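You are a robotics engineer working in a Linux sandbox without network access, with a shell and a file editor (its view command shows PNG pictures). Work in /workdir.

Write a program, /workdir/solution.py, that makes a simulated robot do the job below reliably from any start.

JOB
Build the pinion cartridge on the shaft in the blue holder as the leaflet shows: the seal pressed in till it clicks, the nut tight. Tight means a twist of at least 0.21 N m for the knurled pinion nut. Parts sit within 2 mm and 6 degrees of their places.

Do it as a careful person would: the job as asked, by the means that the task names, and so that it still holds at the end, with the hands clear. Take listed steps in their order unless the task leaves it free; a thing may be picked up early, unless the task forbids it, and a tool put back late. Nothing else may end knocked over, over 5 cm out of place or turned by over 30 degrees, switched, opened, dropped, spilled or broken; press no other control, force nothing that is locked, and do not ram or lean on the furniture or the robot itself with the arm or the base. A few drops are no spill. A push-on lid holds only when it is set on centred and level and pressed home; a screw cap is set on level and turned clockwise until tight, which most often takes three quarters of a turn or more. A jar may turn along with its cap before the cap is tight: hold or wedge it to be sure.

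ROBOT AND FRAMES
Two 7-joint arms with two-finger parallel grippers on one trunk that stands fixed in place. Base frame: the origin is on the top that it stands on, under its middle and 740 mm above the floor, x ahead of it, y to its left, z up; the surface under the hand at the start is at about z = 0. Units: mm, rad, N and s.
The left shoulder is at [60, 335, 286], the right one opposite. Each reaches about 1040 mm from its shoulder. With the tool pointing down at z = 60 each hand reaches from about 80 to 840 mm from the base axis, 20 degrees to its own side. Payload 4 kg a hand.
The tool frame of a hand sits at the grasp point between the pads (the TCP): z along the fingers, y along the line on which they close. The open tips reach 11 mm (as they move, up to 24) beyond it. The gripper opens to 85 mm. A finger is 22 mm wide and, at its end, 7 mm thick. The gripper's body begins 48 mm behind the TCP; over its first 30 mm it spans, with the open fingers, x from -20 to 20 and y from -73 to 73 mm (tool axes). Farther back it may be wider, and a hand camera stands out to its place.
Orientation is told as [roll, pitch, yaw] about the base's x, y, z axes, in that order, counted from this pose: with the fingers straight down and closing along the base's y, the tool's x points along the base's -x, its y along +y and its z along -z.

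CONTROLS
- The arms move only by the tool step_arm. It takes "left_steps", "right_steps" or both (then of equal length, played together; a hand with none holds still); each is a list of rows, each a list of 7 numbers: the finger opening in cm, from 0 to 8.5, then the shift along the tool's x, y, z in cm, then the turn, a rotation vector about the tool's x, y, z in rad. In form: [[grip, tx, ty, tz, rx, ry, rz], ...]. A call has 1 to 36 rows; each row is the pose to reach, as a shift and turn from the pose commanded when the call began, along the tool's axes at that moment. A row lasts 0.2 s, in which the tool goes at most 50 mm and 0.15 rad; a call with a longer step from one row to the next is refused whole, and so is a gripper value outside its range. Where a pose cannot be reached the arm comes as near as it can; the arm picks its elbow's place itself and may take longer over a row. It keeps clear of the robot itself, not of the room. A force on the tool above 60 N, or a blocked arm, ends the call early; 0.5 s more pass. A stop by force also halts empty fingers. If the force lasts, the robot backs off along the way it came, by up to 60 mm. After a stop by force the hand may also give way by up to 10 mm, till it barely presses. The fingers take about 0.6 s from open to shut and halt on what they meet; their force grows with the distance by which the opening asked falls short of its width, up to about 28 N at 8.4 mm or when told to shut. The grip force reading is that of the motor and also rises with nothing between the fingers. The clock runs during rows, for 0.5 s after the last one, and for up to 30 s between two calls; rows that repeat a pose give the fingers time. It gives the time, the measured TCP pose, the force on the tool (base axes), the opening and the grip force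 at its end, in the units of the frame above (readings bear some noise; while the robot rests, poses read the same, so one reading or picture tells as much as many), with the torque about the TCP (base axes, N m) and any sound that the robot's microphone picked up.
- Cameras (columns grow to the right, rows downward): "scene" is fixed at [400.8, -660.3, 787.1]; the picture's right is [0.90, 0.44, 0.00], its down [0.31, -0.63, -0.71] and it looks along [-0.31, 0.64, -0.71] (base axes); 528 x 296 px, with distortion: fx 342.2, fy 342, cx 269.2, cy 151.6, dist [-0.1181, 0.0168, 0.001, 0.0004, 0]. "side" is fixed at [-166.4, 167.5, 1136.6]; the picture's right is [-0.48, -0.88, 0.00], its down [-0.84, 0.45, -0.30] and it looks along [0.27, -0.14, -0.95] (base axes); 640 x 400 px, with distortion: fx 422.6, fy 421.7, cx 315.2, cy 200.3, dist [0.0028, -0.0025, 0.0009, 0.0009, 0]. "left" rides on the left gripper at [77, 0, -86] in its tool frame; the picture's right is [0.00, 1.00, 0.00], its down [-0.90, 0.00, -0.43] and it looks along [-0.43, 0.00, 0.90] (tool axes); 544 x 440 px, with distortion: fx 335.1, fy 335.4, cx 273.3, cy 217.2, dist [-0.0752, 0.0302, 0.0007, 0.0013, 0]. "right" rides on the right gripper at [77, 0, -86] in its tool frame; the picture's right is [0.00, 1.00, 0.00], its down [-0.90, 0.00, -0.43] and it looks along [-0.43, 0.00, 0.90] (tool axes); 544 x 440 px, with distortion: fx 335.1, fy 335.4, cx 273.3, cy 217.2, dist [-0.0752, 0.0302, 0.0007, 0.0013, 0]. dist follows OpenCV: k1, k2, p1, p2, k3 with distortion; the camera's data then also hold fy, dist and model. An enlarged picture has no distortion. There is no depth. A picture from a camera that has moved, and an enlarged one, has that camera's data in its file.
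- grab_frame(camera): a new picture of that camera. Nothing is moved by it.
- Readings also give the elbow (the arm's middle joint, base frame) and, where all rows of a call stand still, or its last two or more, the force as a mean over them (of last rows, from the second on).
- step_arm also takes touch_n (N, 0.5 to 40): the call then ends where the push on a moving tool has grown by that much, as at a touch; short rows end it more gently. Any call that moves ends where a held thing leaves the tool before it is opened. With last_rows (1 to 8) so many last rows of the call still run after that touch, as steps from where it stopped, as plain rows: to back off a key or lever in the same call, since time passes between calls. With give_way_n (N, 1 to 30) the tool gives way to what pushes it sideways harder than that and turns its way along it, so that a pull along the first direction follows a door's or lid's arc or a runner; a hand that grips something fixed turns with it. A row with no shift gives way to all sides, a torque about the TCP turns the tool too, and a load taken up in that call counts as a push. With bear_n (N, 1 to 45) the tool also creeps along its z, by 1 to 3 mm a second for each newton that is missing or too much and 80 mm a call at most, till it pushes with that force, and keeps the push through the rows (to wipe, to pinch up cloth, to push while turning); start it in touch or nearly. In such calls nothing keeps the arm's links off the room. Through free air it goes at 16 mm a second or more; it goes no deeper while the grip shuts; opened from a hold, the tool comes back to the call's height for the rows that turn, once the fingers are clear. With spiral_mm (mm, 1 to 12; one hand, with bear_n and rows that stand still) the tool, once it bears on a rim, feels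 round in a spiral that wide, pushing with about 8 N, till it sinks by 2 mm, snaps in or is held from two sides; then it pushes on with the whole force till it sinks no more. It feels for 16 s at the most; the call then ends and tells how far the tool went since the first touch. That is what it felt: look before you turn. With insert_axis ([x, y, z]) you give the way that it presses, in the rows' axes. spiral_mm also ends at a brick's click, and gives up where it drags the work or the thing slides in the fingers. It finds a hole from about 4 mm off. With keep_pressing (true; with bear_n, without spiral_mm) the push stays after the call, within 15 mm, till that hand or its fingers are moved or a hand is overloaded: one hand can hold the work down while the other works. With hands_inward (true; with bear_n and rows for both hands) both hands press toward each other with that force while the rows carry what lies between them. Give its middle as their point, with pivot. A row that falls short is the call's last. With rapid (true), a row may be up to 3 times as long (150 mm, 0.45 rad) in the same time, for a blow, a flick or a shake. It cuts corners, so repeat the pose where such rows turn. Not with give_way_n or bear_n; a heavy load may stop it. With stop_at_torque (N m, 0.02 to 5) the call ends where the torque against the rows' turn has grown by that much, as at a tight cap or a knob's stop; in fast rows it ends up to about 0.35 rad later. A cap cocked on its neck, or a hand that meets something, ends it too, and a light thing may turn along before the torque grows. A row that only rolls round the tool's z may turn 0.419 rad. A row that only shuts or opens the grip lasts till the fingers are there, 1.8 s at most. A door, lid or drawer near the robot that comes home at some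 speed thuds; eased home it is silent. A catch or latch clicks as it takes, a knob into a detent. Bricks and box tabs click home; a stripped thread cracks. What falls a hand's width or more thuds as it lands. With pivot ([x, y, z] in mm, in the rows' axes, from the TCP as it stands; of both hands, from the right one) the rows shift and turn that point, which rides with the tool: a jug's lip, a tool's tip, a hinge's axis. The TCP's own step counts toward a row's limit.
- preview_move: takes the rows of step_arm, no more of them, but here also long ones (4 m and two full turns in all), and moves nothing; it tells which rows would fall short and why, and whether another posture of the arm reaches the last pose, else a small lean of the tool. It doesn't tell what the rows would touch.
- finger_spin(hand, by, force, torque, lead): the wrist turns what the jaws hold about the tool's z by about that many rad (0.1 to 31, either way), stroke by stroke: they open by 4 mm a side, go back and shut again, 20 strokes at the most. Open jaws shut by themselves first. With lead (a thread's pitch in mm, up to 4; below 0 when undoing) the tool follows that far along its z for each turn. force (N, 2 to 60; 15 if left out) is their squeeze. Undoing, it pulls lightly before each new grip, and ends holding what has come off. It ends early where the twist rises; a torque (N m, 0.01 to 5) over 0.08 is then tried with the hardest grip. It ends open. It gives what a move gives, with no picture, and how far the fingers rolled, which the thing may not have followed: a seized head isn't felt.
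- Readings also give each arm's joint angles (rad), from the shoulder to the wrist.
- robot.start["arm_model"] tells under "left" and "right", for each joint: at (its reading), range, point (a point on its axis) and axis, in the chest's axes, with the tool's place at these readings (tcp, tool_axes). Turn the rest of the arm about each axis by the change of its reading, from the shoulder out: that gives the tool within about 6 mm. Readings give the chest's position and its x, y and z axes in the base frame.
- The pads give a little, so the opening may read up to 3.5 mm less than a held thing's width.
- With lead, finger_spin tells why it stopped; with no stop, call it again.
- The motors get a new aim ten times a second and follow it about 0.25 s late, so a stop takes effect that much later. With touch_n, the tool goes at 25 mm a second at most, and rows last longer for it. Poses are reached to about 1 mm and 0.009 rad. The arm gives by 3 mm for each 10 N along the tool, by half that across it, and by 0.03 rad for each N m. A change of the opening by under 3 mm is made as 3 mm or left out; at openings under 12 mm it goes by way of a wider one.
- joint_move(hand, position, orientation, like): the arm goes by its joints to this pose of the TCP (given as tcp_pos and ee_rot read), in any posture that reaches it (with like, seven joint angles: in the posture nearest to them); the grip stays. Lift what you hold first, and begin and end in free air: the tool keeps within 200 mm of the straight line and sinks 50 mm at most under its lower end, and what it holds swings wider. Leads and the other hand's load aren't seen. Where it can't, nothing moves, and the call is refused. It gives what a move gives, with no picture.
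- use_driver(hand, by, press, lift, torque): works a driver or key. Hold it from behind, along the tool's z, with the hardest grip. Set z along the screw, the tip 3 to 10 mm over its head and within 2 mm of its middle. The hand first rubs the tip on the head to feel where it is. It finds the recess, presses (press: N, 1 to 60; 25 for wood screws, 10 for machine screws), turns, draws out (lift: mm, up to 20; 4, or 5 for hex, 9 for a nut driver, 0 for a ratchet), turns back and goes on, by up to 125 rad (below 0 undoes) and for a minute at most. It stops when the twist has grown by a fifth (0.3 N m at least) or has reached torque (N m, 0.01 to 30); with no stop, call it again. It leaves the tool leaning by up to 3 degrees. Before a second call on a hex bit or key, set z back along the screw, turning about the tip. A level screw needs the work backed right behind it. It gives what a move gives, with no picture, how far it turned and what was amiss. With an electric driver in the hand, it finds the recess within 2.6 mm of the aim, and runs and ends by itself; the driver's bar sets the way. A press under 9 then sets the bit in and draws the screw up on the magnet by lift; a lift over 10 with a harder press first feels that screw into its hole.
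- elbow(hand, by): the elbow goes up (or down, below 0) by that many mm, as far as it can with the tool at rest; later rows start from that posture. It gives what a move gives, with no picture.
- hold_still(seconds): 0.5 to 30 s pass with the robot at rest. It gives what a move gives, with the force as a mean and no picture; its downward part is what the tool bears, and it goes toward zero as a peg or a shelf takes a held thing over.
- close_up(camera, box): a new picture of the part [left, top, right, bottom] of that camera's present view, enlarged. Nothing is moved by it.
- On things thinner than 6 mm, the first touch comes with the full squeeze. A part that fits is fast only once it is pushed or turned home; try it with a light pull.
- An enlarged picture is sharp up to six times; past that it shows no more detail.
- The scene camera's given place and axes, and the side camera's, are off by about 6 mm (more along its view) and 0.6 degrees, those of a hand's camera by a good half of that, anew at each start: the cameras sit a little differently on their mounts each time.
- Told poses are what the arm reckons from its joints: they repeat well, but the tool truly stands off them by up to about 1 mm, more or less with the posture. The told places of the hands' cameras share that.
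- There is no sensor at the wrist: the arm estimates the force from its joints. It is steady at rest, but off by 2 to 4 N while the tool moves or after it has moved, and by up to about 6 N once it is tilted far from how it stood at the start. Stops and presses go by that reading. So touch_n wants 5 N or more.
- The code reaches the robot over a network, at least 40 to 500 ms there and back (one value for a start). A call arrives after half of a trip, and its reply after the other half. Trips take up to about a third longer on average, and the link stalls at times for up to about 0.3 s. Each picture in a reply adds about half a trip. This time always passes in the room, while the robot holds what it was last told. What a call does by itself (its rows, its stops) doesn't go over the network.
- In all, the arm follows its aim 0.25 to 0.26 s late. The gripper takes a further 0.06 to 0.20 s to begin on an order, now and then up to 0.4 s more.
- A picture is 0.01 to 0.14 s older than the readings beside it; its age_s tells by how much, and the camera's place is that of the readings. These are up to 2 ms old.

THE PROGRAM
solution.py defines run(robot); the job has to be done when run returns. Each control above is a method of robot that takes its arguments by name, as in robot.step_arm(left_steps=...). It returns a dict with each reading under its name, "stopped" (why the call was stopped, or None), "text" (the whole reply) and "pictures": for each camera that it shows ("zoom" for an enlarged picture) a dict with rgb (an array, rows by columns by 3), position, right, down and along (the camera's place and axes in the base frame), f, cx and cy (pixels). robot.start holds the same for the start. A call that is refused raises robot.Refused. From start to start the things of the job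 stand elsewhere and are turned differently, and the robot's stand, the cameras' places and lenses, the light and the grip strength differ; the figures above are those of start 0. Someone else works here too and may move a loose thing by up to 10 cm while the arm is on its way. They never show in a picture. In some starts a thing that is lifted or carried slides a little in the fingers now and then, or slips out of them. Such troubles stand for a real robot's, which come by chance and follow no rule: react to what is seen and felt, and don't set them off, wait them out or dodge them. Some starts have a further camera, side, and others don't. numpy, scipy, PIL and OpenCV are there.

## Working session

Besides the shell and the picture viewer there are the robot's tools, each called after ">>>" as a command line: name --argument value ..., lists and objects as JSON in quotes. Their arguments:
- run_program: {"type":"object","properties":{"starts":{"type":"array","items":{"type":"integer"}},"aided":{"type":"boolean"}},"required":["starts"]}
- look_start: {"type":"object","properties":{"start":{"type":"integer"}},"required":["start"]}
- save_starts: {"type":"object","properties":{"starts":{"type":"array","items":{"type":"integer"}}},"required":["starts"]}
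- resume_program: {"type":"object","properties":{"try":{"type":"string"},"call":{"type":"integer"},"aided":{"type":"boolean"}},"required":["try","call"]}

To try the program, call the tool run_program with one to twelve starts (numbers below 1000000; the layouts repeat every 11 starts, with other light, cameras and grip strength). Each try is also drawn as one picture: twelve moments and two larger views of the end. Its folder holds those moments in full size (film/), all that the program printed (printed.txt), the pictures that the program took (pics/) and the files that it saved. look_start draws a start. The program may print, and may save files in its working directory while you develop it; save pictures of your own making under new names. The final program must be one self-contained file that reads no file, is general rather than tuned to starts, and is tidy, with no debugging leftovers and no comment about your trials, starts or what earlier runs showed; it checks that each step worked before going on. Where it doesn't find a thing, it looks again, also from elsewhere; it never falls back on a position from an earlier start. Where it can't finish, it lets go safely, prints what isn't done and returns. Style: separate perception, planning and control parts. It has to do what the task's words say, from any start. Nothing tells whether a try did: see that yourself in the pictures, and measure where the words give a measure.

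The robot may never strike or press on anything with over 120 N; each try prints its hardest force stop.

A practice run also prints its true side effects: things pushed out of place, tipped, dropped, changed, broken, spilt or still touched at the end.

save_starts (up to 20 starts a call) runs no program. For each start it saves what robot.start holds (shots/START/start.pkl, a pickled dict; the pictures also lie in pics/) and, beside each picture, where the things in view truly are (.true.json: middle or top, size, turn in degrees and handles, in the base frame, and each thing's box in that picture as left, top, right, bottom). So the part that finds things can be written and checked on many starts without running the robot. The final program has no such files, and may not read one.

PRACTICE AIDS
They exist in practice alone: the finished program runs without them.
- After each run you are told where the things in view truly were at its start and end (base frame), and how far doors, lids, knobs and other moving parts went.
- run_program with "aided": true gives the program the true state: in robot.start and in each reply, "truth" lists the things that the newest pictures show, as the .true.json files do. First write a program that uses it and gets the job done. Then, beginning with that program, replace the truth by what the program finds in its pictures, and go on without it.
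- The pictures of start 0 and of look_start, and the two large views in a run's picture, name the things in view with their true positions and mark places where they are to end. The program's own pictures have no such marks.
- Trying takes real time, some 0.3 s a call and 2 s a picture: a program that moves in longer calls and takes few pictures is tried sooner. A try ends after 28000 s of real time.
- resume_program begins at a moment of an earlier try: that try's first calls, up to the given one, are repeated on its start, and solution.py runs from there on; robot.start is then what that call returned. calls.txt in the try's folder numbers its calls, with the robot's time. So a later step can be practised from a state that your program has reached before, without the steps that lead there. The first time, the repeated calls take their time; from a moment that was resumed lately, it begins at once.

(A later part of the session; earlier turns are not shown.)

```bash
cd /workdir && cat src/kin.py src/parts.py src/plan.py
```

```text
import numpy as np
from scipy.spatial.transform import Rotation
HANDS = ('left', 'right')
UP = np.array([0., 0., 1.])
TOOL_DOWN = np.diag([-1., 1., -1.])


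def rot(vector):
    return Rotation.from_rotvec(vector).as_matrix()


def rotvec(matrix):
    return Rotation.from_matrix(matrix).as_rotvec()


def from_rpy(angles):
    return Rotation.from_euler('xyz', angles).as_matrix() @ TOOL_DOWN


def to_rpy(axes):
    return Rotation.from_matrix(axes @ TOOL_DOWN.T).as_euler('xyz')


def tool_axes(yaw, lean=0.0):
    """Fingers down, leaning about their closing line; a positive lean lifts the camera's side."""
    return rot([0, 0, yaw]) @ TOOL_DOWN @ rot([0, lean, 0])


def wrap(angle, period=2 * np.pi):
    return (angle + period / 2) % period - period / 2


def unit(vector):
    return vector / np.linalg.norm(vector, axis=-1, keepdims=True)


class Kinematics:
    """One arm as a product of turns about its joint axes; all methods take batches."""

    def __init__(self, model, chest):
        turn, shift = np.eye(3), np.array(chest, float)
        points, axes = [], []
        for axis, point, reading in zip(model['axis'], model['point'], model['at']):
            axis, point = unit(np.array(axis)), np.array(point)
            points.append(turn @ point + shift)
            axes.append(turn @ axis)
            back = rot(-reading * axis)
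            shift, turn = shift + turn @ (point - back @ point), turn @ back
        self.points, self.axes = np.array(points), np.array(axes)
        self.tcp = turn @ model['tcp'] + shift
        self.tool = Rotation.from_matrix(turn @ np.array(model['tool_axes']).T).as_matrix()
        self.low, self.high = np.array(model['range']).T
        self.signs = np.sign(self.axes.sum(1))
        self.cross = np.array([np.cross(np.eye(3), axis) for axis in self.axes])
        self.shoulder = np.append(self.points[0, :2], self.points[1, 2])
        self.upper, self.fore = np.diff(self.points[1::2, 2])
        self.hand = self.tcp[2] - self.points[5, 2]

    def forward(self, q):
        """Joint places (n, 7, 3), joint axes (n, 7, 3), TCP (n, 3) and tool axes (n, 3, 3)."""
        q = np.atleast_2d(q)
        turn, shift = np.tile(np.eye(3), (len(q), 1, 1)), np.zeros((len(q), 3))
        places, axes = np.empty((2, len(q), 7, 3))
        for j, (point, cross) in enumerate(zip(self.points, self.cross)):
            places[:, j], axes[:, j] = turn @ point + shift, turn @ self.axes[j]
            angle = q[:, j, None, None]
            turn = turn @ (np.eye(3) + np.sin(angle) * cross + (1 - np.cos(angle)) * (cross @ cross))
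            shift = places[:, j] - turn @ point
        return places, axes, turn @ self.tcp + shift, turn @ self.tool

    def solve(self, q, tcp, axes, rounds=4):
        """Postures near q for the poses given, and how many mm each one misses by."""
        q = np.array(np.atleast_2d(q))
        for done in range(rounds + 1):
            places, joint_axes, at, turned = self.forward(q)
            twist = np.cross(turned, axes + 0 * turned, axis=1).sum(2) / 2
            error = np.concatenate([tcp - at, 300 * twist], 1)
            if done == rounds:
                return q, np.linalg.norm(error, axis=1)
            jac = np.concatenate([np.cross(joint_axes, at[:, None] - places), 300 * joint_axes], 2)
            gram = jac.transpose(0, 2, 1) @ jac + 25 * np.eye(6)
            q += np.clip((jac @ np.linalg.solve(gram, error[..., None]))[..., 0], -0.4, 0.4)

    def seeds(self, tcp, axes, swivel, flip_shoulder, flip_wrist):
        """Closed-form postures that leave out the small sideways offsets of the links."""
        reach = tcp - self.hand * axes[:, :, 2] - self.shoulder
        length = np.clip(np.linalg.norm(reach, axis=1), 150, self.upper + self.fore - 0.5)
        along = unit(reach)
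        side = unit(np.cross(UP, along))
        out = np.cos(swivel)[:, None] * np.cross(along, side) + np.sin(swivel)[:, None] * side
        lift = np.arccos((self.upper ** 2 + length ** 2 - self.fore ** 2) / (2 * self.upper * length))
        bend = np.arccos((length ** 2 - self.upper ** 2 - self.fore ** 2) / (2 * self.upper * self.fore))
        z = np.cos(lift)[:, None] * along + np.sin(lift)[:, None] * out
        y = np.cross(out, along)
        upper = np.stack([np.cross(y, z), y, z], 2)
        wrist = (upper @ rot(bend[:, None] * [0, 1, 0])).transpose(0, 2, 1) @ axes @ self.tool.T

        def zyz(m, flip):
            sign = 1 - 2 * flip
            return [np.arctan2(sign * m[:, 1, 2], sign * m[:, 0, 2]), sign * np.arccos(np.clip(m[:, 2, 2], -1, 1)),
                    np.arctan2(sign * m[:, 2, 1], -sign * m[:, 2, 0])]
        return np.stack(zyz(upper, flip_shoulder) + [bend] + zyz(wrist, flip_wrist), 1) * self.signs

    def slack(self, q):
        """Angle left to the nearest joint limit."""
        return np.minimum(q - self.low, self.high - q).min(-1)
from dataclasses import dataclass


@dataclass(frozen=True, eq=False)
class Part:
    """A turned part, in mm. Rings, tints and holes are placed by their radius and their height above its foot."""
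    name: str
    radius: float
    height: float
    width: float        # across the place where it is gripped
    hold: float         # height from which the pads touch it
    seat: float         # height of its foot above the bench once it is set on
    ledge: float        # height of what lies under the finger tips on the way there
    rings: tuple        # circular edges that show from above
    tints: tuple        # colours that show from above
    holes: tuple = ()   # circle of six bolt holes, and the radius of each
    shelf: float = 0.0  # height of the rib on which it is laid out
    bite: float = 4.0   # how far the lower corners of the leaning pads reach below hold
    squeeze: float = 18.0


SHIM = Part('brass shim', 19, 1, 38, -2, 38, 38, ((12.9, 1), (18.9, 1)), ((16, 1, 'brass'),), shelf=15)
LARGE_CONE = Part('large bearing cone', 25, 16, 43, 8, 39, 38, ((13.54, 16), (16.58, 16), (19.4, 14)),
                  ((15, 16, 'grey'), (18.4, 14, 'brass')))
LARGE_CUP = Part('large bearing cup', 26, 13, 52, 6, 42, 38, ((19.97, 13), (25.03, 13)), ((22.5, 13, 'grey'),))
SLEEVE = Part('spacer sleeve', 16.5, 22, 33, 10, 55, 55, ((13.68, 22), (16.2, 22)), ((14.8, 22, 'grey'),))
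CAGE = Part('bearing cage', 41, 59, 59, 42, 44, 52, ((26.2, 59), (29.4, 59)), ((27.8, 59, 'grey'), (24, 40, 'red')),
            holes=(36, 8, 3.25))
SMALL_CUP = Part('small bearing cup', 23.5, 12, 47, 7.5, 78, 103, ((20.6, 12), (22.85, 12)), ((21.7, 12, 'grey'),))
SMALL_CONE = Part('small bearing cone', 22.6, 15.5, 45, 10.5, 77, 103, ((11, 15.7), (22.6, 15.7)), ((14, 15, 'grey'),))
SLINGER = Part('oil slinger', 21, 2, 42, -1.5, 92.7, 103, ((10.38, 2), (20.85, 2)), ((15.5, 2, 'grey'),), shelf=15)
SEAL = Part('oil seal', 28, 13, 56, 8, 97, 103, ((20, 10), (28, 10)), ((24, 10, 'green'),), squeeze=13)
FLANGE = Part('drive flange', 28, 25, 56, 17, 94, 105, ((10.45, 25), (27.75, 25)), ((15, 25, 'grey'),), holes=(22.1, 25, 3.15))
WASHER = Part('washer', 15, 3, 30, -1, 119, 119, ((7.8, 3), (14.7, 3)), ((11, 3, 'grey'),), shelf=15)
NUT = Part('nut', 16, 16, 32, 7, 129.5, 122, ((7.26, 16), (15.1, 16)), ((11, 16, 'brass'),))
LEAFLET_ORDER = (SHIM, LARGE_CONE, LARGE_CUP, SLEEVE, CAGE, SMALL_CUP, SMALL_CONE, SLINGER, SEAL, FLANGE, WASHER, NUT)
SHAFT_TOP = 132.0
TIP_RINGS = ((5.6, 0.0),)
SPLINE_RIDGE = (9.2, 116.0)
HOLDER_SIDE = 100.0
NUT_PITCH = 1.5
NUT_TIGHT = 121.5
from dataclasses import dataclass
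from scipy.sparse.csgraph import dijkstra
from kin import *

# Balls (x, y, z, radius) in the tool frame that enclose the wrist, the gripper's body and its cameras.
HAND_BALLS = np.array([
    (0, 0, -310, 52), (0, 0, -265, 46), (0, 0, -220, 45), (0, 0, -175, 45), (0, 0, -135, 42),
    (0, 0, -105, 38), (0, 0, -72, 24), (64, -30, -148, 24), (64, 0, -148, 26), (64, 30, -148, 24),
    (85, 0, -97, 21), (58, 0, -112, 14), (-38, 0, -100, 27)], float)
# The trunk as upright posts (x, y, radius, bottom, top) and its leaning mast as balls.
TRUNK_POSTS = np.array([(0, 0, 52, 0, 65), (0, 0, 34, 0, 104), (44, 0, 30, 76, 104), (-42, 0, 30, 76, 104),
                        (-85, 0, 38, 76, 120)], float)
MAST_BALLS = np.vstack([np.linspace((0, 0, 110, 27), (-161, 0, 715, 30), 20), (-114, 0, 818, 95)])
CAMERA_PLACE = np.array([77., 0., -86.])
CAMERA_PITCH = np.radians(25.5)
PAD_HALF_WIDTH = 11.0
NO_POSTS = np.zeros((0, 5))


def tip_reach(opening):
    """How far the finger tips stand out beyond the TCP at this opening."""
    return np.interp(opening, [20, 30, 40, 50, 60, 70, 85], [24.1, 23.6, 22.5, 21.0, 19.0, 16.2, 11.0])


def hand_balls(opening, load=None):
    """The hand with its fingers at this opening, and a load (radius, depth below the tips) if any."""
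    half, tip = opening / 2, tip_reach(opening)
    finger = np.array([(0, 26 + half / 2, -62, 24), (0, half + 13, tip - 46, 19)] + [
        (x, half + y, tip - z, r) for x, y, z, r in
        ((-5, 5, 20, 9), (5, 5, 20, 9), (-6.5, 3.5, 6, 6), (6.5, 3.5, 6, 6))])
    balls = [HAND_BALLS, finger, finger * [1, -1, 1, 1]]
    if load is not None:
        radius, depth = load
        balls.append([((radius - 8) * np.cos(a), (radius - 8) * np.sin(a), tip + depth - 6, 10)
                      for a in np.arange(10) * np.pi / 5])
    return np.vstack(balls)


def post_gap(points, posts):
    """Distance of points (..., 3) from each upright post."""
    across = np.hypot(points[..., None, 0] - posts[:, 0], points[..., None, 1] - posts[:, 1]) - posts[:, 2]
    along = np.maximum(posts[:, 3] - points[..., None, 2], points[..., None, 2] - posts[:, 4])
    return np.hypot(np.maximum(across, 0), np.maximum(along, 0)) + np.minimum(np.maximum(across, along), 0)


def ball_gap(points, balls):
    square = (points ** 2).sum(-1)[..., None] - 2 * points @ balls[:, :3].T + (balls[:, :3] ** 2).sum(1)
    return np.sqrt(np.maximum(square, 0)) - balls[:, 3]


@dataclass
class Stance:
    """A way for one hand to do something: the tool's place and axes and the arm's posture at each waypoint."""
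    hand: str
    yaw: float
    lean: float
    points: np.ndarray
    turns: np.ndarray
    postures: np.ndarray
    cost: float


class Planner:
    """Chooses postures and joint paths that keep clear of the robot, the work and the room."""

    def __init__(self, start):
        self.arms = {h: Kinematics(start['arm_model'][h], start['chest position']) for h in HANDS}
        self.posture = {h: np.array(start[h + '_joint angles']) for h in HANDS}
        self.fixed_posts = np.vstack([TRUNK_POSTS] + [(*k.shoulder[:2], 48, 0, 290) for k in self.arms.values()])
        self.random = np.random.default_rng(0)
        self.things = NO_POSTS
        self.tower = NO_POSTS
        self.whim = 0.0          # weight of chance in the choice of stances, raised to try a step another way
        self.floor = 140.0
        self.strip = np.array([0., 300.])
        self.room = np.array([[-60., -450.], [480., 450.]])
        for hand in HANDS:
            centres, radii = self.balls(hand, self.posture[hand], hand_balls(85))
            self.allow(centres[0, :, :2] - radii[:, None] - 30)
            self.allow(centres[0, :, :2] + radii[:, None] + 30)

    def allow(self, points):
        """Widen the floor area within which the arms may move."""
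        points = np.vstack([self.room, points])
        self.room = np.array([points.min(0), points.max(0)])

    def balls(self, hand, q, shape):
        places, _, tcp, axes = self.arms[hand].forward(q)
        share = np.linspace(0, 1, 7)[:, None]
        upper = places[:, 1, None] + share * (places[:, 3] - places[:, 1])[:, None]
        fore = places[:, 3, None] + share[1:-1] * (places[:, 5] - places[:, 3])[:, None]
        tool = tcp[:, None] + shape[:, :3] @ axes.transpose(0, 2, 1)
        radii = np.concatenate([[56, 52, 47, 47, 47, 47, 56, 50, 45, 45, 45, 48], shape[:, 3]])
        return np.concatenate([upper, fore, tool], 1), radii

    def body(self, hand, q):
        centres, radii = self.balls(hand, q, hand_balls(85))
        return np.column_stack([centres.reshape(-1, 3), np.tile(radii, len(centres))])

    def gap(self, hand, q, shape, posts, others=None, table=False):
        """Least clearance of each posture; others are further balls, such as the other arm."""
        centres, radii = self.balls(hand, q, shape)
        other = self.arms[HANDS[hand == 'left']]
        balls = np.vstack([MAST_BALLS, (*other.shoulder, 58)] + ([] if others is None else [others]))
        gaps = np.minimum(ball_gap(centres, balls).min(-1), (self.room[1] - centres[..., :2]).min(-1))
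        gaps = np.minimum(gaps, (centres[..., :2] - self.room[0]).min(-1))
        # The leaflet's stand may rise beyond the parts, on either side of the bench.
        beyond = np.maximum(centres[..., 0] - self.strip[1], self.strip[0] - centres[..., 0])
        gaps = np.minimum(gaps, np.maximum(0.45 * centres[..., 2] - 0.89 * beyond, centres[..., 2] - 270))
        low = slice(7, None)
        gaps[:, low] = np.minimum(gaps[:, low], post_gap(centres[:, low], np.vstack([self.fixed_posts, posts])).min(-1))
        own = np.linalg.norm(centres[:, 12:, None] - centres[:, None, :5], axis=-1) - radii[:5]
        gaps[:, 12:] = np.minimum(gaps[:, 12:], own.min(-1))
        if table:
            gaps = np.minimum(gaps, centres[..., 2] - self.floor)
        return (gaps - radii).min(1)

    def sees(self, eyes, targets, posts):
        """Whether the lines from the eyes to the targets pass the robot's fixed parts and these posts."""
        line = eyes[:, None] + np.linspace(0, 1, 25)[:, None] * (targets - eyes)[:, None]
        return np.minimum(post_gap(line, np.vstack([self.fixed_posts, posts])).min((1, 2)),
                          ball_gap(line, MAST_BALLS).min((1, 2)))

    def stances(self, hand, yaws, leans, waypoints, shape, posts, penalty=None):
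        """Workable stances, cheapest first; waypoints(axes, leans) gives the TCP's places and the tool's axes."""
        kin = self.arms[hand]
        yaws, leans = (a.ravel() for a in np.meshgrid(yaws, leans))
        axes = rot(yaws[:, None] * UP) @ TOOL_DOWN @ rot(leans[:, None] * [0, 1, 0])
        points, turns = waypoints(axes[:, None], leans[:, None])
        turns = np.broadcast_to(turns, points.shape + (3,))
        extra = self.whim * self.random.random(len(yaws)) + (0 if penalty is None else penalty(leans))
        pick, swivel, shoulder, wrist = (a.ravel() for a in np.meshgrid(
            np.arange(len(yaws)), np.radians([0, -20, 20, -45, 45]), [0, 1], [0, 1]))
        reach = np.linalg.norm(points - kin.hand * turns[..., 2] - kin.shoulder, axis=-1)
        within = ((reach > 235) & (reach < kin.upper + kin.fore + 5)).all(1)[pick]
        if not within.any():
            return []
        pick, swivel = pick[within], swivel[within]
        q = kin.seeds(points[pick, 0], turns[pick, 0], swivel, shoulder[within], wrist[within])
        keep = kin.slack(q) > -0.03
        pick, q, cost = pick[keep], q[keep, None], (extra[pick] + 1.2 * np.abs(swivel))[keep]
        gap = np.full(len(pick), np.inf)
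        for k in range(points.shape[1]):
            if not len(pick):
                return []
            step, miss = kin.solve(q[:, -1], points[pick, k], turns[pick, k], 6)
            gap = np.minimum(gap, self.gap(hand, step, shape, posts))
            keep = (miss < 0.5) & (kin.slack(step) > 0.03) & (step[:, 3] > 0.25) & (gap > 2)
            q = np.concatenate([q, step[:, None]], 1)[keep]
            pick, cost, gap = pick[keep], cost[keep], gap[keep]
        q = q[:, 1:]
        cost = (cost + 8 * np.maximum(0.25 - kin.slack(q).min(1), 0) + 4 * np.maximum(0.7 - q[:, :, 3].min(1), 0)
                + 3 * np.maximum(1 - gap / 20, 0) ** 2 + 2 * np.maximum(0.25 - np.abs(q[:, :, 1::4]).min((1, 2)), 0)
                + 0.7 * (q[:, 0, 1] < 0) + 0.7 * (q[:, 0, 5] < 0))
        return [Stance(hand, yaws[pick[i]], leans[pick[i]], points[pick[i]], turns[pick[i]], q[i], cost[i])
                for i in np.argsort(cost)]

    @staticmethod
    def travel(a, b):
        change = np.abs(np.asarray(a) - b)
        return 0.3 * change.max(-1) + 0.15 * change.sum(-1)

    def effort(self, stance):
        """The stance's own cost together with that of the way to it."""
        return stance.cost + 0.35 * self.travel(stance.postures[0], self.posture[stance.hand])

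    def route(self, hand, goal, shape, posts):
        """Postures whose straight joins lead clear from the present posture to the goal, or None."""
        kin, start = self.arms[hand], self.posture[hand]
        idle = HANDS[hand == 'left']
        others = self.body(idle, self.posture[idle])

        def gap(q):
            return self.gap(hand, q, shape, posts, others, table=True)
        ends = np.array([start, goal])
        end_gaps = gap(ends)

        def passes(a, b, margin):
            line = np.linspace(a, b, int(np.abs(a - b).max() / 0.04) + 2)
            away = np.abs(line[:, None] - ends).max(-1)
            return (gap(line) >= np.minimum(margin, (end_gaps - 3 + 60 * away).min(1))).all()
        _, _, tcp, axes = kin.forward(ends)
        raised = np.vstack([kin.solve(ends, tcp + rise * UP, axes, 6)[0] for rise in (50, 110, 200)])
        for margin, count in ((25, 0), (25, 150), (12, 500)):
            drawn = start + self.random.random((count, 1)) * (goal - start)
            drawn += self.random.normal(0, 1, (count, 7)) * self.random.uniform(0.1, 0.7, (count, 1))
            nodes = np.vstack([raised, drawn])
            nodes = np.vstack([ends, nodes[(kin.slack(nodes) > 0.06) & (nodes[:, 3] > 0.25) & (gap(nodes) > margin)]])
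            lengths, checked = self.travel(nodes[:, None], nodes) + 0.2, set()
            for _ in range(400):
                total, before = dijkstra(lengths, indices=0, return_predecessors=True)
                if np.isinf(total[1]):
                    break
                chain = [1]
                while chain[0]:
                    chain.insert(0, before[chain[0]])
                for a, b in zip(chain, chain[1:]):
                    if (a, b) not in checked and not passes(nodes[a], nodes[b], margin):
                        lengths[a, b] = lengths[b, a] = np.inf
                        break
                    checked.add((a, b))
                else:
                    return self.split(hand, nodes[chain])
        return None

    def split(self, hand, nodes):
        """Cut the joins until the tool stays near the straight line between the ends of each."""
        legs = []
        for a, b in zip(nodes, nodes[1:]):
            tcp = self.arms[hand].forward(np.linspace(a, b, 11))[2]
            bulge = np.linalg.norm(tcp - np.linspace(tcp[0], tcp[-1], 11), axis=1).max()
            direct = bulge < 140 and tcp[:, 2].min() > min(tcp[0, 2], tcp[-1, 2]) - 30
            legs += [b] if direct else self.split(hand, [a, (a + b) / 2, b])
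        return legs

    def rests(self, hand, busy):
        """Resting postures of a hand that leave room for the other arm's postures, best first."""
        kin = self.arms[hand]
        others = self.body(HANDS[hand == 'left'], busy)
        shapes = ((0.15, 1.65, 1.34), (-0.1, 1.45, 1.79), (0.35, 1.3, 1.49), (-0.15, 0.9, 1.9), (0.15, 0.4, 0.5))
        now = self.posture[hand]
        q = np.array([now] + [(turn, a, 0, b, 0, c, np.clip(now[6], -2.6, 2.6))
                              for turn in np.radians(np.arange(-160, 161, 20)) for a, b, c in shapes])
        centres, radii = self.balls(hand, q, hand_balls(85))
        apart = (ball_gap(centres[:, 2:], others).min(-1) - radii[2:]).min(1)
        clear = self.gap(hand, q, hand_balls(85), np.vstack([self.things, self.tower]), table=True)
        clear[0] = np.inf
        cost = self.travel(q, now) + 6 * np.maximum(1 - apart / 110, 0) ** 2 + 0.5 * (np.arange(len(q)) > 0)
        return [q[i] for i in np.argsort(cost) if apart[i] > 12 and clear[i] > 20]
```

```bash
cd /workdir && cat src/bench.py src/tactics.py src/control.py
```

```text
from scipy.spatial import Delaunay
from plan import *
from parts import *

ALL_YAWS = np.radians(np.arange(-180, 180, 15))
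FINE_YAWS = np.radians(np.arange(-180, 180, 10))


class Bench:
    """What is known of the work: where the shaft stands, what is on it, and where the loose parts lie."""

    def __init__(self, planner):
        self.planner = planner
        self.tip = None
        self.phase = 0.0
        self.holder_yaw = 0.0
        self.places = {}
        self.first_places = {}
        self.last_places = {}
        self.fitted = []

    @property
    def axis(self):
        return self.tip * [1, 1, 0]

    def note_holder(self, middle, yaw):
        self.tip, self.holder_yaw = np.append(middle, SHAFT_TOP), yaw
        self.planner.allow(middle + [[-330, -420], [330, 420]])
        self.update()

    def note(self, part, foot):
        self.places[part] = self.last_places[part] = foot
        self.first_places.setdefault(part, foot)
        self.update()

    def forget(self, part):
        self.places.pop(part, None)
        self.update()

    def forget_around(self, point):
        """Doubt the places of the parts near this point."""
        for part, foot in list(self.places.items()):
            if np.hypot(*(foot - point)[:2]) < 130:
                self.forget(part)

    def note_tip(self, seen):
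        if seen.match > 0.55:
            self.tip = np.append(seen.foot[:2], SHAFT_TOP)

    def may_be_on_shaft(self, part):
        last = self.last_places.get(part)
        return part not in self.places and last is not None and np.hypot(*(last - self.tip)[:2]) < 60

    def close_survey(self):
        """With the parts found, the arms may go low between them."""
        xs = [foot[0] for foot in self.places.values()] + [self.tip[0]]
        self.planner.strip = np.array([min(xs) - 70, max(xs) + 70])
        self.planner.floor = 0.0

    def may_hold_part(self, point):
        return self.tip is None or 40 < np.hypot(*(point - self.tip)[:2]) < 560

    def likelihood(self, spots, parts):
        """How likely each spot is to hold what is missing: in front of the robot, round the holder, where it was."""
        if self.tip is None:
            return np.exp(-(((spots[:, :2] - (160, 0)) / (110, 450)) ** 2).sum(1))
        around = 1 / (1 + (np.abs((spots - self.tip)[:, :2] / (200, 350)) ** 6).sum(1)) ** 2
        return sum(0.05 * around + 1 / (1 + (np.hypot(*(spots - self.last_places[part])[:, :2].T) / 120) ** 8)
                   if part in self.last_places else around for part in parts)

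    def rib_posts(self):
        return np.array([(*foot[:2], 30, 0, part.shelf)
                         for part, foot in self.first_places.items() if part.shelf]).reshape(-1, 5)

    def board_yaws(self):
        """Turns of the tool at which the fingers close across the ribs, that is, along the board."""
        ribs = self.rib_posts()[:, :2]
        if len(ribs) < 2:
            return FINE_YAWS
        x, y = np.linalg.svd(ribs - ribs.mean(0))[2][0]
        return np.arctan2(y, x) + np.radians([side + turn for side in (90, 270) for turn in (-20, -10, 0, 10, 20)])

    def posts(self, without=None):
        """The loose parts and their board, as upright posts."""
        loose = [(*foot[:2], part.radius, 0, foot[2] + part.height)
                 for part, foot in self.places.items() if part is not without]
        return np.vstack([NO_POSTS if without and without.shelf else self.rib_posts(), *loose])

    def shaft_posts(self):
        return np.array([(*self.tip[:2], radius, 0, top) for radius, top in ((7, 132), (10, 116), (12.5, 90))])

    def free_spots(self, part, near):
        """Bare spots among the laid-out parts with room for this one, the nearest first."""
        corners = np.array([foot[:2] for foot in self.first_places.values()])
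        spots = np.mgrid[-200:201:25, -350:351:25, 0:1].reshape(3, -1).T + self.axis
        posts = np.vstack([self.posts(without=part), self.rib_posts(), self.planner.tower, self.planner.fixed_posts])
        spots = spots[(Delaunay(corners).find_simplex(spots[:, :2]) >= 0)
                      & (post_gap(spots, posts).min(1) > part.radius + 22)]
        return spots[np.argsort(np.linalg.norm(spots - near, axis=1))]

    def update(self):
        """Tell the planner what stands on the bench."""
        self.planner.things = self.posts()
        if self.tip is None:
            return
        holder = np.array([(0, 0, 50, 0, 9), (0, 0, 38, 0, 42)] + [
            (sx * x, sy * y, r, 0, 14) for sx in (-1, 1) for sy in (-1, 1)
            for x, y, r in ((41, 41, 11), (36, 22, 15), (22, 36, 15))], float)
        holder[:, :2] = holder[:, :2] @ rot(self.holder_yaw * UP)[:2, :2].T + self.tip[:2]
        stack = [(*self.tip[:2], part.width / 2, 0, part.seat + part.height) for part in self.fitted]
        stack += [(*self.tip[:2], CAGE.radius, 0, 53)] * (CAGE in self.fitted)
        self.planner.tower = np.vstack([holder, self.shaft_posts()] + stack)
from bench import *

BEST_LEAN = np.radians(30)                       # the camera then looks straight down through a held part's bore
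CARRY_LEANS = np.radians([26, 30, 34, 38])
THIN_PART_LEANS = np.radians([10, 18, 44])       # a thin ring shows the shaft from these as well
SHIFT_LEANS = np.radians([-20, -10, 0, 10, 20, 30, 40])
SPIN_LEANS = np.radians([0, -3, 3, -5, 5, -7, 7, -10, 10])
SIXTH = np.pi / 3
NUT_FIRST_TURN = 1.1
PRESS_OPENING = 42.0


def hold_offset(axes, leans, part):
    """From the part's foot to the TCP, so that the lower corners of the pads grip it a little past its middle."""
    slope = np.maximum(np.abs(np.tan(leans)), 1e-6)
    past = np.minimum(part.bite / slope, PAD_HALF_WIDTH * np.cos(leans))
    side = np.where(leans >= 0, 1., -1.)[..., None]
    corner = (part.hold - past * slope)[..., None] * UP - side * past[..., None] * unit(axes[..., 0] * [1, 1, 0])
    return corner + side * PAD_HALF_WIDTH * axes[..., 0] - tip_reach(part.width) * axes[..., 2]


class Tactics:
    """Chooses the hand and the stance for each step of the job."""

    def __init__(self, planner, bench):
        self.planner, self.bench = planner, bench

    def upright(self, hand, part, foot, rises, yaws, leans, posts, twists=0):
        """Stances that hold the part level at these heights above foot, turned by twists about its axis."""
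        rises, twists = np.broadcast_arrays(rises, twists)

        def waypoints(axes, leans):
            turns = rot(twists[:, None] * UP) @ axes
            return foot + hold_offset(turns, leans + 0 * rises, part) + rises[:, None] * UP, turns
        return self.planner.stances(hand, yaws, leans, waypoints, hand_balls(part.width + 14), posts,
                                    lambda leans: 6 * np.abs(leans - BEST_LEAN))

    def on_bench(self, hand, part, foot, leans):
        """Stances to take or to leave a loose part: above it, half way down, and round it."""
        yaws = self.bench.board_yaws() if foot[2] > 11 else FINE_YAWS
        posts = np.vstack([self.bench.posts(without=part), self.planner.tower])
        return self.upright(hand, part, foot, (part.height - part.hold + 45, 15, 0), yaws, leans, posts)

    def on_shaft(self, hand, part, yaws, leans):
        """Stances to bring a part down over the shaft; for the nut, to give it its first turn too."""
        lowest = max(part.seat, part.ledge + part.bite - part.hold)
        posts = np.vstack([self.bench.posts(without=part), self.bench.shaft_posts()])
        twists = (0, 0, -NUT_FIRST_TURN / 2, -NUT_FIRST_TURN) if part is NUT else 0
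        rises = (165, 130, 130, 130) if part is NUT else (165, 130, lowest)
        return self.upright(hand, part, self.bench.axis, rises, yaws, leans, posts, twists)

    def pairs(self, firsts, seconds):
        """Each first stance with the second one that follows it best at the same lean, and their joint cost."""
        found = []
        for first in firsts[:150]:
            matching = [second for second in seconds if second.lean == first.lean][:30]
            if matching:
                costs = [s.cost + 0.4 * self.planner.travel(first.postures[0], s.postures[0]) for s in matching]
                found.append((self.planner.effort(first) + min(costs), first, matching[np.argmin(costs)]))
        return found

    def carry(self, part, foot, ready):
        """The best stance to take a part from foot to the shaft, or None; ready are the hands already in use."""
        for leans in (CARRY_LEANS, THIN_PART_LEANS)[:2 if part.shelf else 1]:
            options = [(cost + (hand not in ready), first) for hand in HANDS for cost, first, _ in self.pairs(
                self.on_bench(hand, part, foot, leans), self.on_shaft(hand, part, ALL_YAWS, leans))]
            if options:
                return min(options, key=lambda option: option[0])[1]
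        return None

    def relay(self, part, ready):
        """A stance to take a part that is awkward to reach, and a spot for it that is not; or None."""
        foot = self.bench.places[part]
        firsts = {hand: self.on_bench(hand, part, foot, SHIFT_LEANS) for hand in HANDS}
        for spot in self.bench.free_spots(part, foot)[:60:3]:
            options = [option for hand in HANDS if firsts[hand]
                       for option in self.pairs(firsts[hand], self.on_bench(hand, part, spot, SHIFT_LEANS))]
            if options and self.carry(part, spot, ready):
                return min(options, key=lambda option: option[0])[1], spot
        return None

    def over_shaft(self, hands, heights, opening):
        """Stances with the finger tips on either side of the shaft at these heights and the camera above it."""
        def waypoints(axes, leans):
            tips = self.bench.axis + np.array(heights)[:, None] * UP
            return tips + PAD_HALF_WIDTH * axes[..., 0] - tip_reach(opening) * axes[..., 2], axes
        posts = np.vstack([self.bench.posts(), self.bench.shaft_posts()])
        return [stance for hand in hands for stance in self.planner.stances(
            hand, ALL_YAWS, CARRY_LEANS, waypoints, hand_balls(opening), posts,
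            lambda leans: 12 * np.abs(leans - BEST_LEAN))]

    def round_nut(self, ready):
        """Stances as upright as may be, in which the wrist is free to roll both ways with the nut in the jaws."""
        for sweep in (1.3, 0.8, 0.4):
            rolls = rot(np.array([0, 0, 0.5, 1, 0, -0.5, -1])[:, None] * sweep * UP)
            rises = np.array([175] + [131] * 6)[:, None] * UP

            def waypoints(axes, leans):
                return self.bench.axis + rises - (tip_reach(NUT.width) - 6) * axes[..., 2], axes @ rolls
            stances = [stance for hand in HANDS for stance in self.planner.stances(
                hand, ALL_YAWS, SPIN_LEANS, waypoints, hand_balls(NUT.width + 16), self.bench.posts(),
                lambda leans: 25 * np.abs(leans) + (hand not in ready))]
            if stances:
                return stances
        return []

    def round_tip(self, hand):
        """Stances that show the shaft's tip to the hand's camera from several sides and distances."""
        sights = np.array([(10, 0, 62)] * 4 + [(10, 35, 62), (10, -35, 62), (-10, 0, 125)], float)
        posts = np.vstack([self.planner.things, self.planner.tower])
        for roll in (0.55, 0.3):
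            rolls = rot(np.array([0, roll, 0, -roll, 0, 0, 0])[:, None] * UP)

            def waypoints(axes, leans):
                turns = axes @ rolls
                return self.bench.tip - (turns @ sights[..., None])[..., 0], turns
            stances = self.planner.stances(hand, ALL_YAWS, np.radians([0, 10, 20, 30, 40]), waypoints,
                                           hand_balls(85), posts)
            if stances:
                return stances
        return []
from plan import *
from parts import *


class Trouble(Exception):
    """A step did not work out; the caller may try it another way."""


class Dropped(Trouble):
    """The held part has left the fingers."""


class Arm:
    """Moves one hand in the base frame and keeps its latest readings."""

    def __init__(self, robot, planner, hand):
        self.robot, self.planner, self.hand = robot, planner, hand
        self.reading = robot.start
        self.aim, self.aim_axes = self.tcp, self.axes
        self.opening = min(self.width, 85.0)
        self.part = None
        self.lean = 0.0
        self.sounds = ''

    @property
    def tcp(self):
        return np.array(self.reading[self.hand + '_tcp_pos'], float)

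    @property
    def axes(self):
        return from_rpy(self.reading[self.hand + '_ee_rot'])

    @property
    def width(self):
        return self.reading[self.hand + '_gripper_width']

    @property
    def force(self):
        return np.array(self.reading[self.hand + '_ft_force'], float)

    def call(self, control, **arguments):
        try:
            self.reading = getattr(self.robot, control)(**arguments)
        except self.robot.Refused as refusal:
            raise Trouble(f'{control} was refused: {refusal}') from None
        for hand in HANDS:
            self.planner.posture[hand] = np.array(self.reading[hand + '_joint angles'])
        self.sounds += self.reading.get('heard') or ''
        stopped = self.reading['stopped']
        if stopped and self.part and 'left the tool' in stopped:
            self.aim, self.aim_axes = self.tcp, self.axes
            raise Dropped(f'the {self.part.name} slipped out of the fingers')
        return stopped

    def rows(self, poses):
        back = self.aim_axes.T
        return [[float(v) for v in (self.opening / 10, *(back @ (tcp - self.aim) / 10), *rotvec(back @ axes))]
                for tcp, axes in poses]

    def follow(self, poses, **options):
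        """Run through the poses, one a row; returns why it stopped early, or None."""
        stopped = self.call('step_arm', **{self.hand + '_steps': self.rows(poses)}, **options)
        if stopped or 'bear_n' in options or np.linalg.norm(self.tcp - poses[-1][0]) > 3:
            line = poses[-1][0] - self.aim
            line = unit(line) if np.linalg.norm(line) > 0.5 else UP
            reached = self.aim + line * (line @ (self.tcp - self.aim))
            self.aim = reached if np.linalg.norm(reached - self.tcp) < 1.5 else self.tcp
            if np.linalg.norm(rotvec(self.aim_axes.T @ self.axes)) > 0.015:
                self.aim_axes = self.axes
        else:
            self.aim, self.aim_axes = poses[-1]
        return stopped

    def line(self, tcp, axes=None, speed=150.0, spin=0.6):
        """Poses along the straight line to a pose, at speed mm/s and spin rad/s."""
        turn = np.zeros(3) if axes is None else rotvec(axes @ self.aim_axes.T)
        count = max(np.linalg.norm(tcp - self.aim) / speed, np.linalg.norm(turn) / spin) / 0.2
        count = int(np.clip(np.ceil(count), 1, 36))
        return [(self.aim + (tcp - self.aim) * k / count, rot(turn * k / count) @ self.aim_axes)
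                for k in range(1, count + 1)]

    def move(self, tcp, axes=None, speed=150.0, spin=0.6):
        """A straight move through free air."""
        stopped = self.follow(self.line(tcp, axes, speed, spin))
        if stopped or np.linalg.norm(self.tcp - tcp) > 6:
            raise Trouble(f'the {self.hand} hand did not get to its aim: {stopped}')

    def rise(self, height, speed=120.0):
        """Go straight up to this height, or as far as the arm can."""
        for _ in range(3):
            if height < self.aim[2] + 1 or not self.follow(self.line(np.append(self.aim[:2], height), speed=speed)):
                return

    def feel(self, tcp, speed=12.0, push=6.0):
        """Go slowly toward a point; returns whether something was touched on the way."""
        return self.follow(self.line(tcp, speed=speed), touch_n=push) is not None

    def bear(self, force, poses=None):
        """Push along the fingers with this force, while standing still or running through the poses."""
        self.follow(poses or [(self.aim, self.aim_axes)] * 8, bear_n=force)

    def arc(self, centre, angles):
        """Poses turned by these angles about the upright through centre."""
        return [(centre + turn @ (self.aim - centre), turn @ self.aim_axes) for turn in rot(np.outer(angles, UP))]

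    def stir(self, centre, size):
        """Circle by up to size mm and rock about the upright through centre, ending where it began."""
        angles = np.linspace(0, 2 * np.pi, 17)[1:]
        shifts = size * np.sin(angles / 2)[:, None] * np.stack([np.cos(2 * angles), np.sin(2 * angles), 0 * angles], 1)
        poses = self.arc(centre, 0.13 * size * np.sin(angles))
        self.follow([(tcp + shift, axes) for (tcp, axes), shift in zip(poses, shifts)])

    def grip(self, opening):
        if abs(opening - self.opening) > 0.5:
            self.opening = float(np.clip(opening, 0, 85))
            self.follow([(self.aim, self.aim_axes)] * 2)

    def release(self):
        """Open the fingers just clear of the held part."""
        part, self.part = self.part, None
        self.grip(part.width + 14)

    def spin(self, angle, torque):
        """Turn a nut on with the wrist; returns how far the fingers rolled and whether the torque was reached."""
        stopped = self.call('finger_spin', hand=self.hand, by=angle, force=20, torque=torque, lead=NUT_PITCH) or ''
        self.aim, self.aim_axes, self.opening = self.tcp, self.axes, self.width
        return abs(self.reading['fingers rolled']), 'twist' in stopped

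    def swing(self, posture):
        """Go by the joints to this posture."""
        _, _, tcp, axes = self.planner.arms[self.hand].forward(posture)
        stopped = self.call('joint_move', hand=self.hand, position=tcp[0].tolist(),
                            orientation=to_rpy(axes[0]).tolist(), like=posture.tolist())
        self.aim, self.aim_axes = (self.tcp, self.axes) if stopped else (tcp[0], axes[0])
        if stopped or np.linalg.norm(self.tcp - tcp[0]) > 6:
            raise Trouble(f'the {self.hand} arm was stopped on its way: {stopped}')

    def travel(self, posture):
        """Find a clear way to the posture and take it."""
        planner = self.planner
        if np.abs(posture - planner.posture[self.hand]).max() < 0.004:
            return
        shape = hand_balls(self.width, self.part and (self.part.radius, max(self.part.hold, 0)))
        legs = planner.route(self.hand, posture, shape, np.vstack([planner.things, planner.tower]))
        if legs is None:
            raise Trouble(f'no clear way for the {self.hand} arm')
        for leg in legs:
            self.swing(leg)
```

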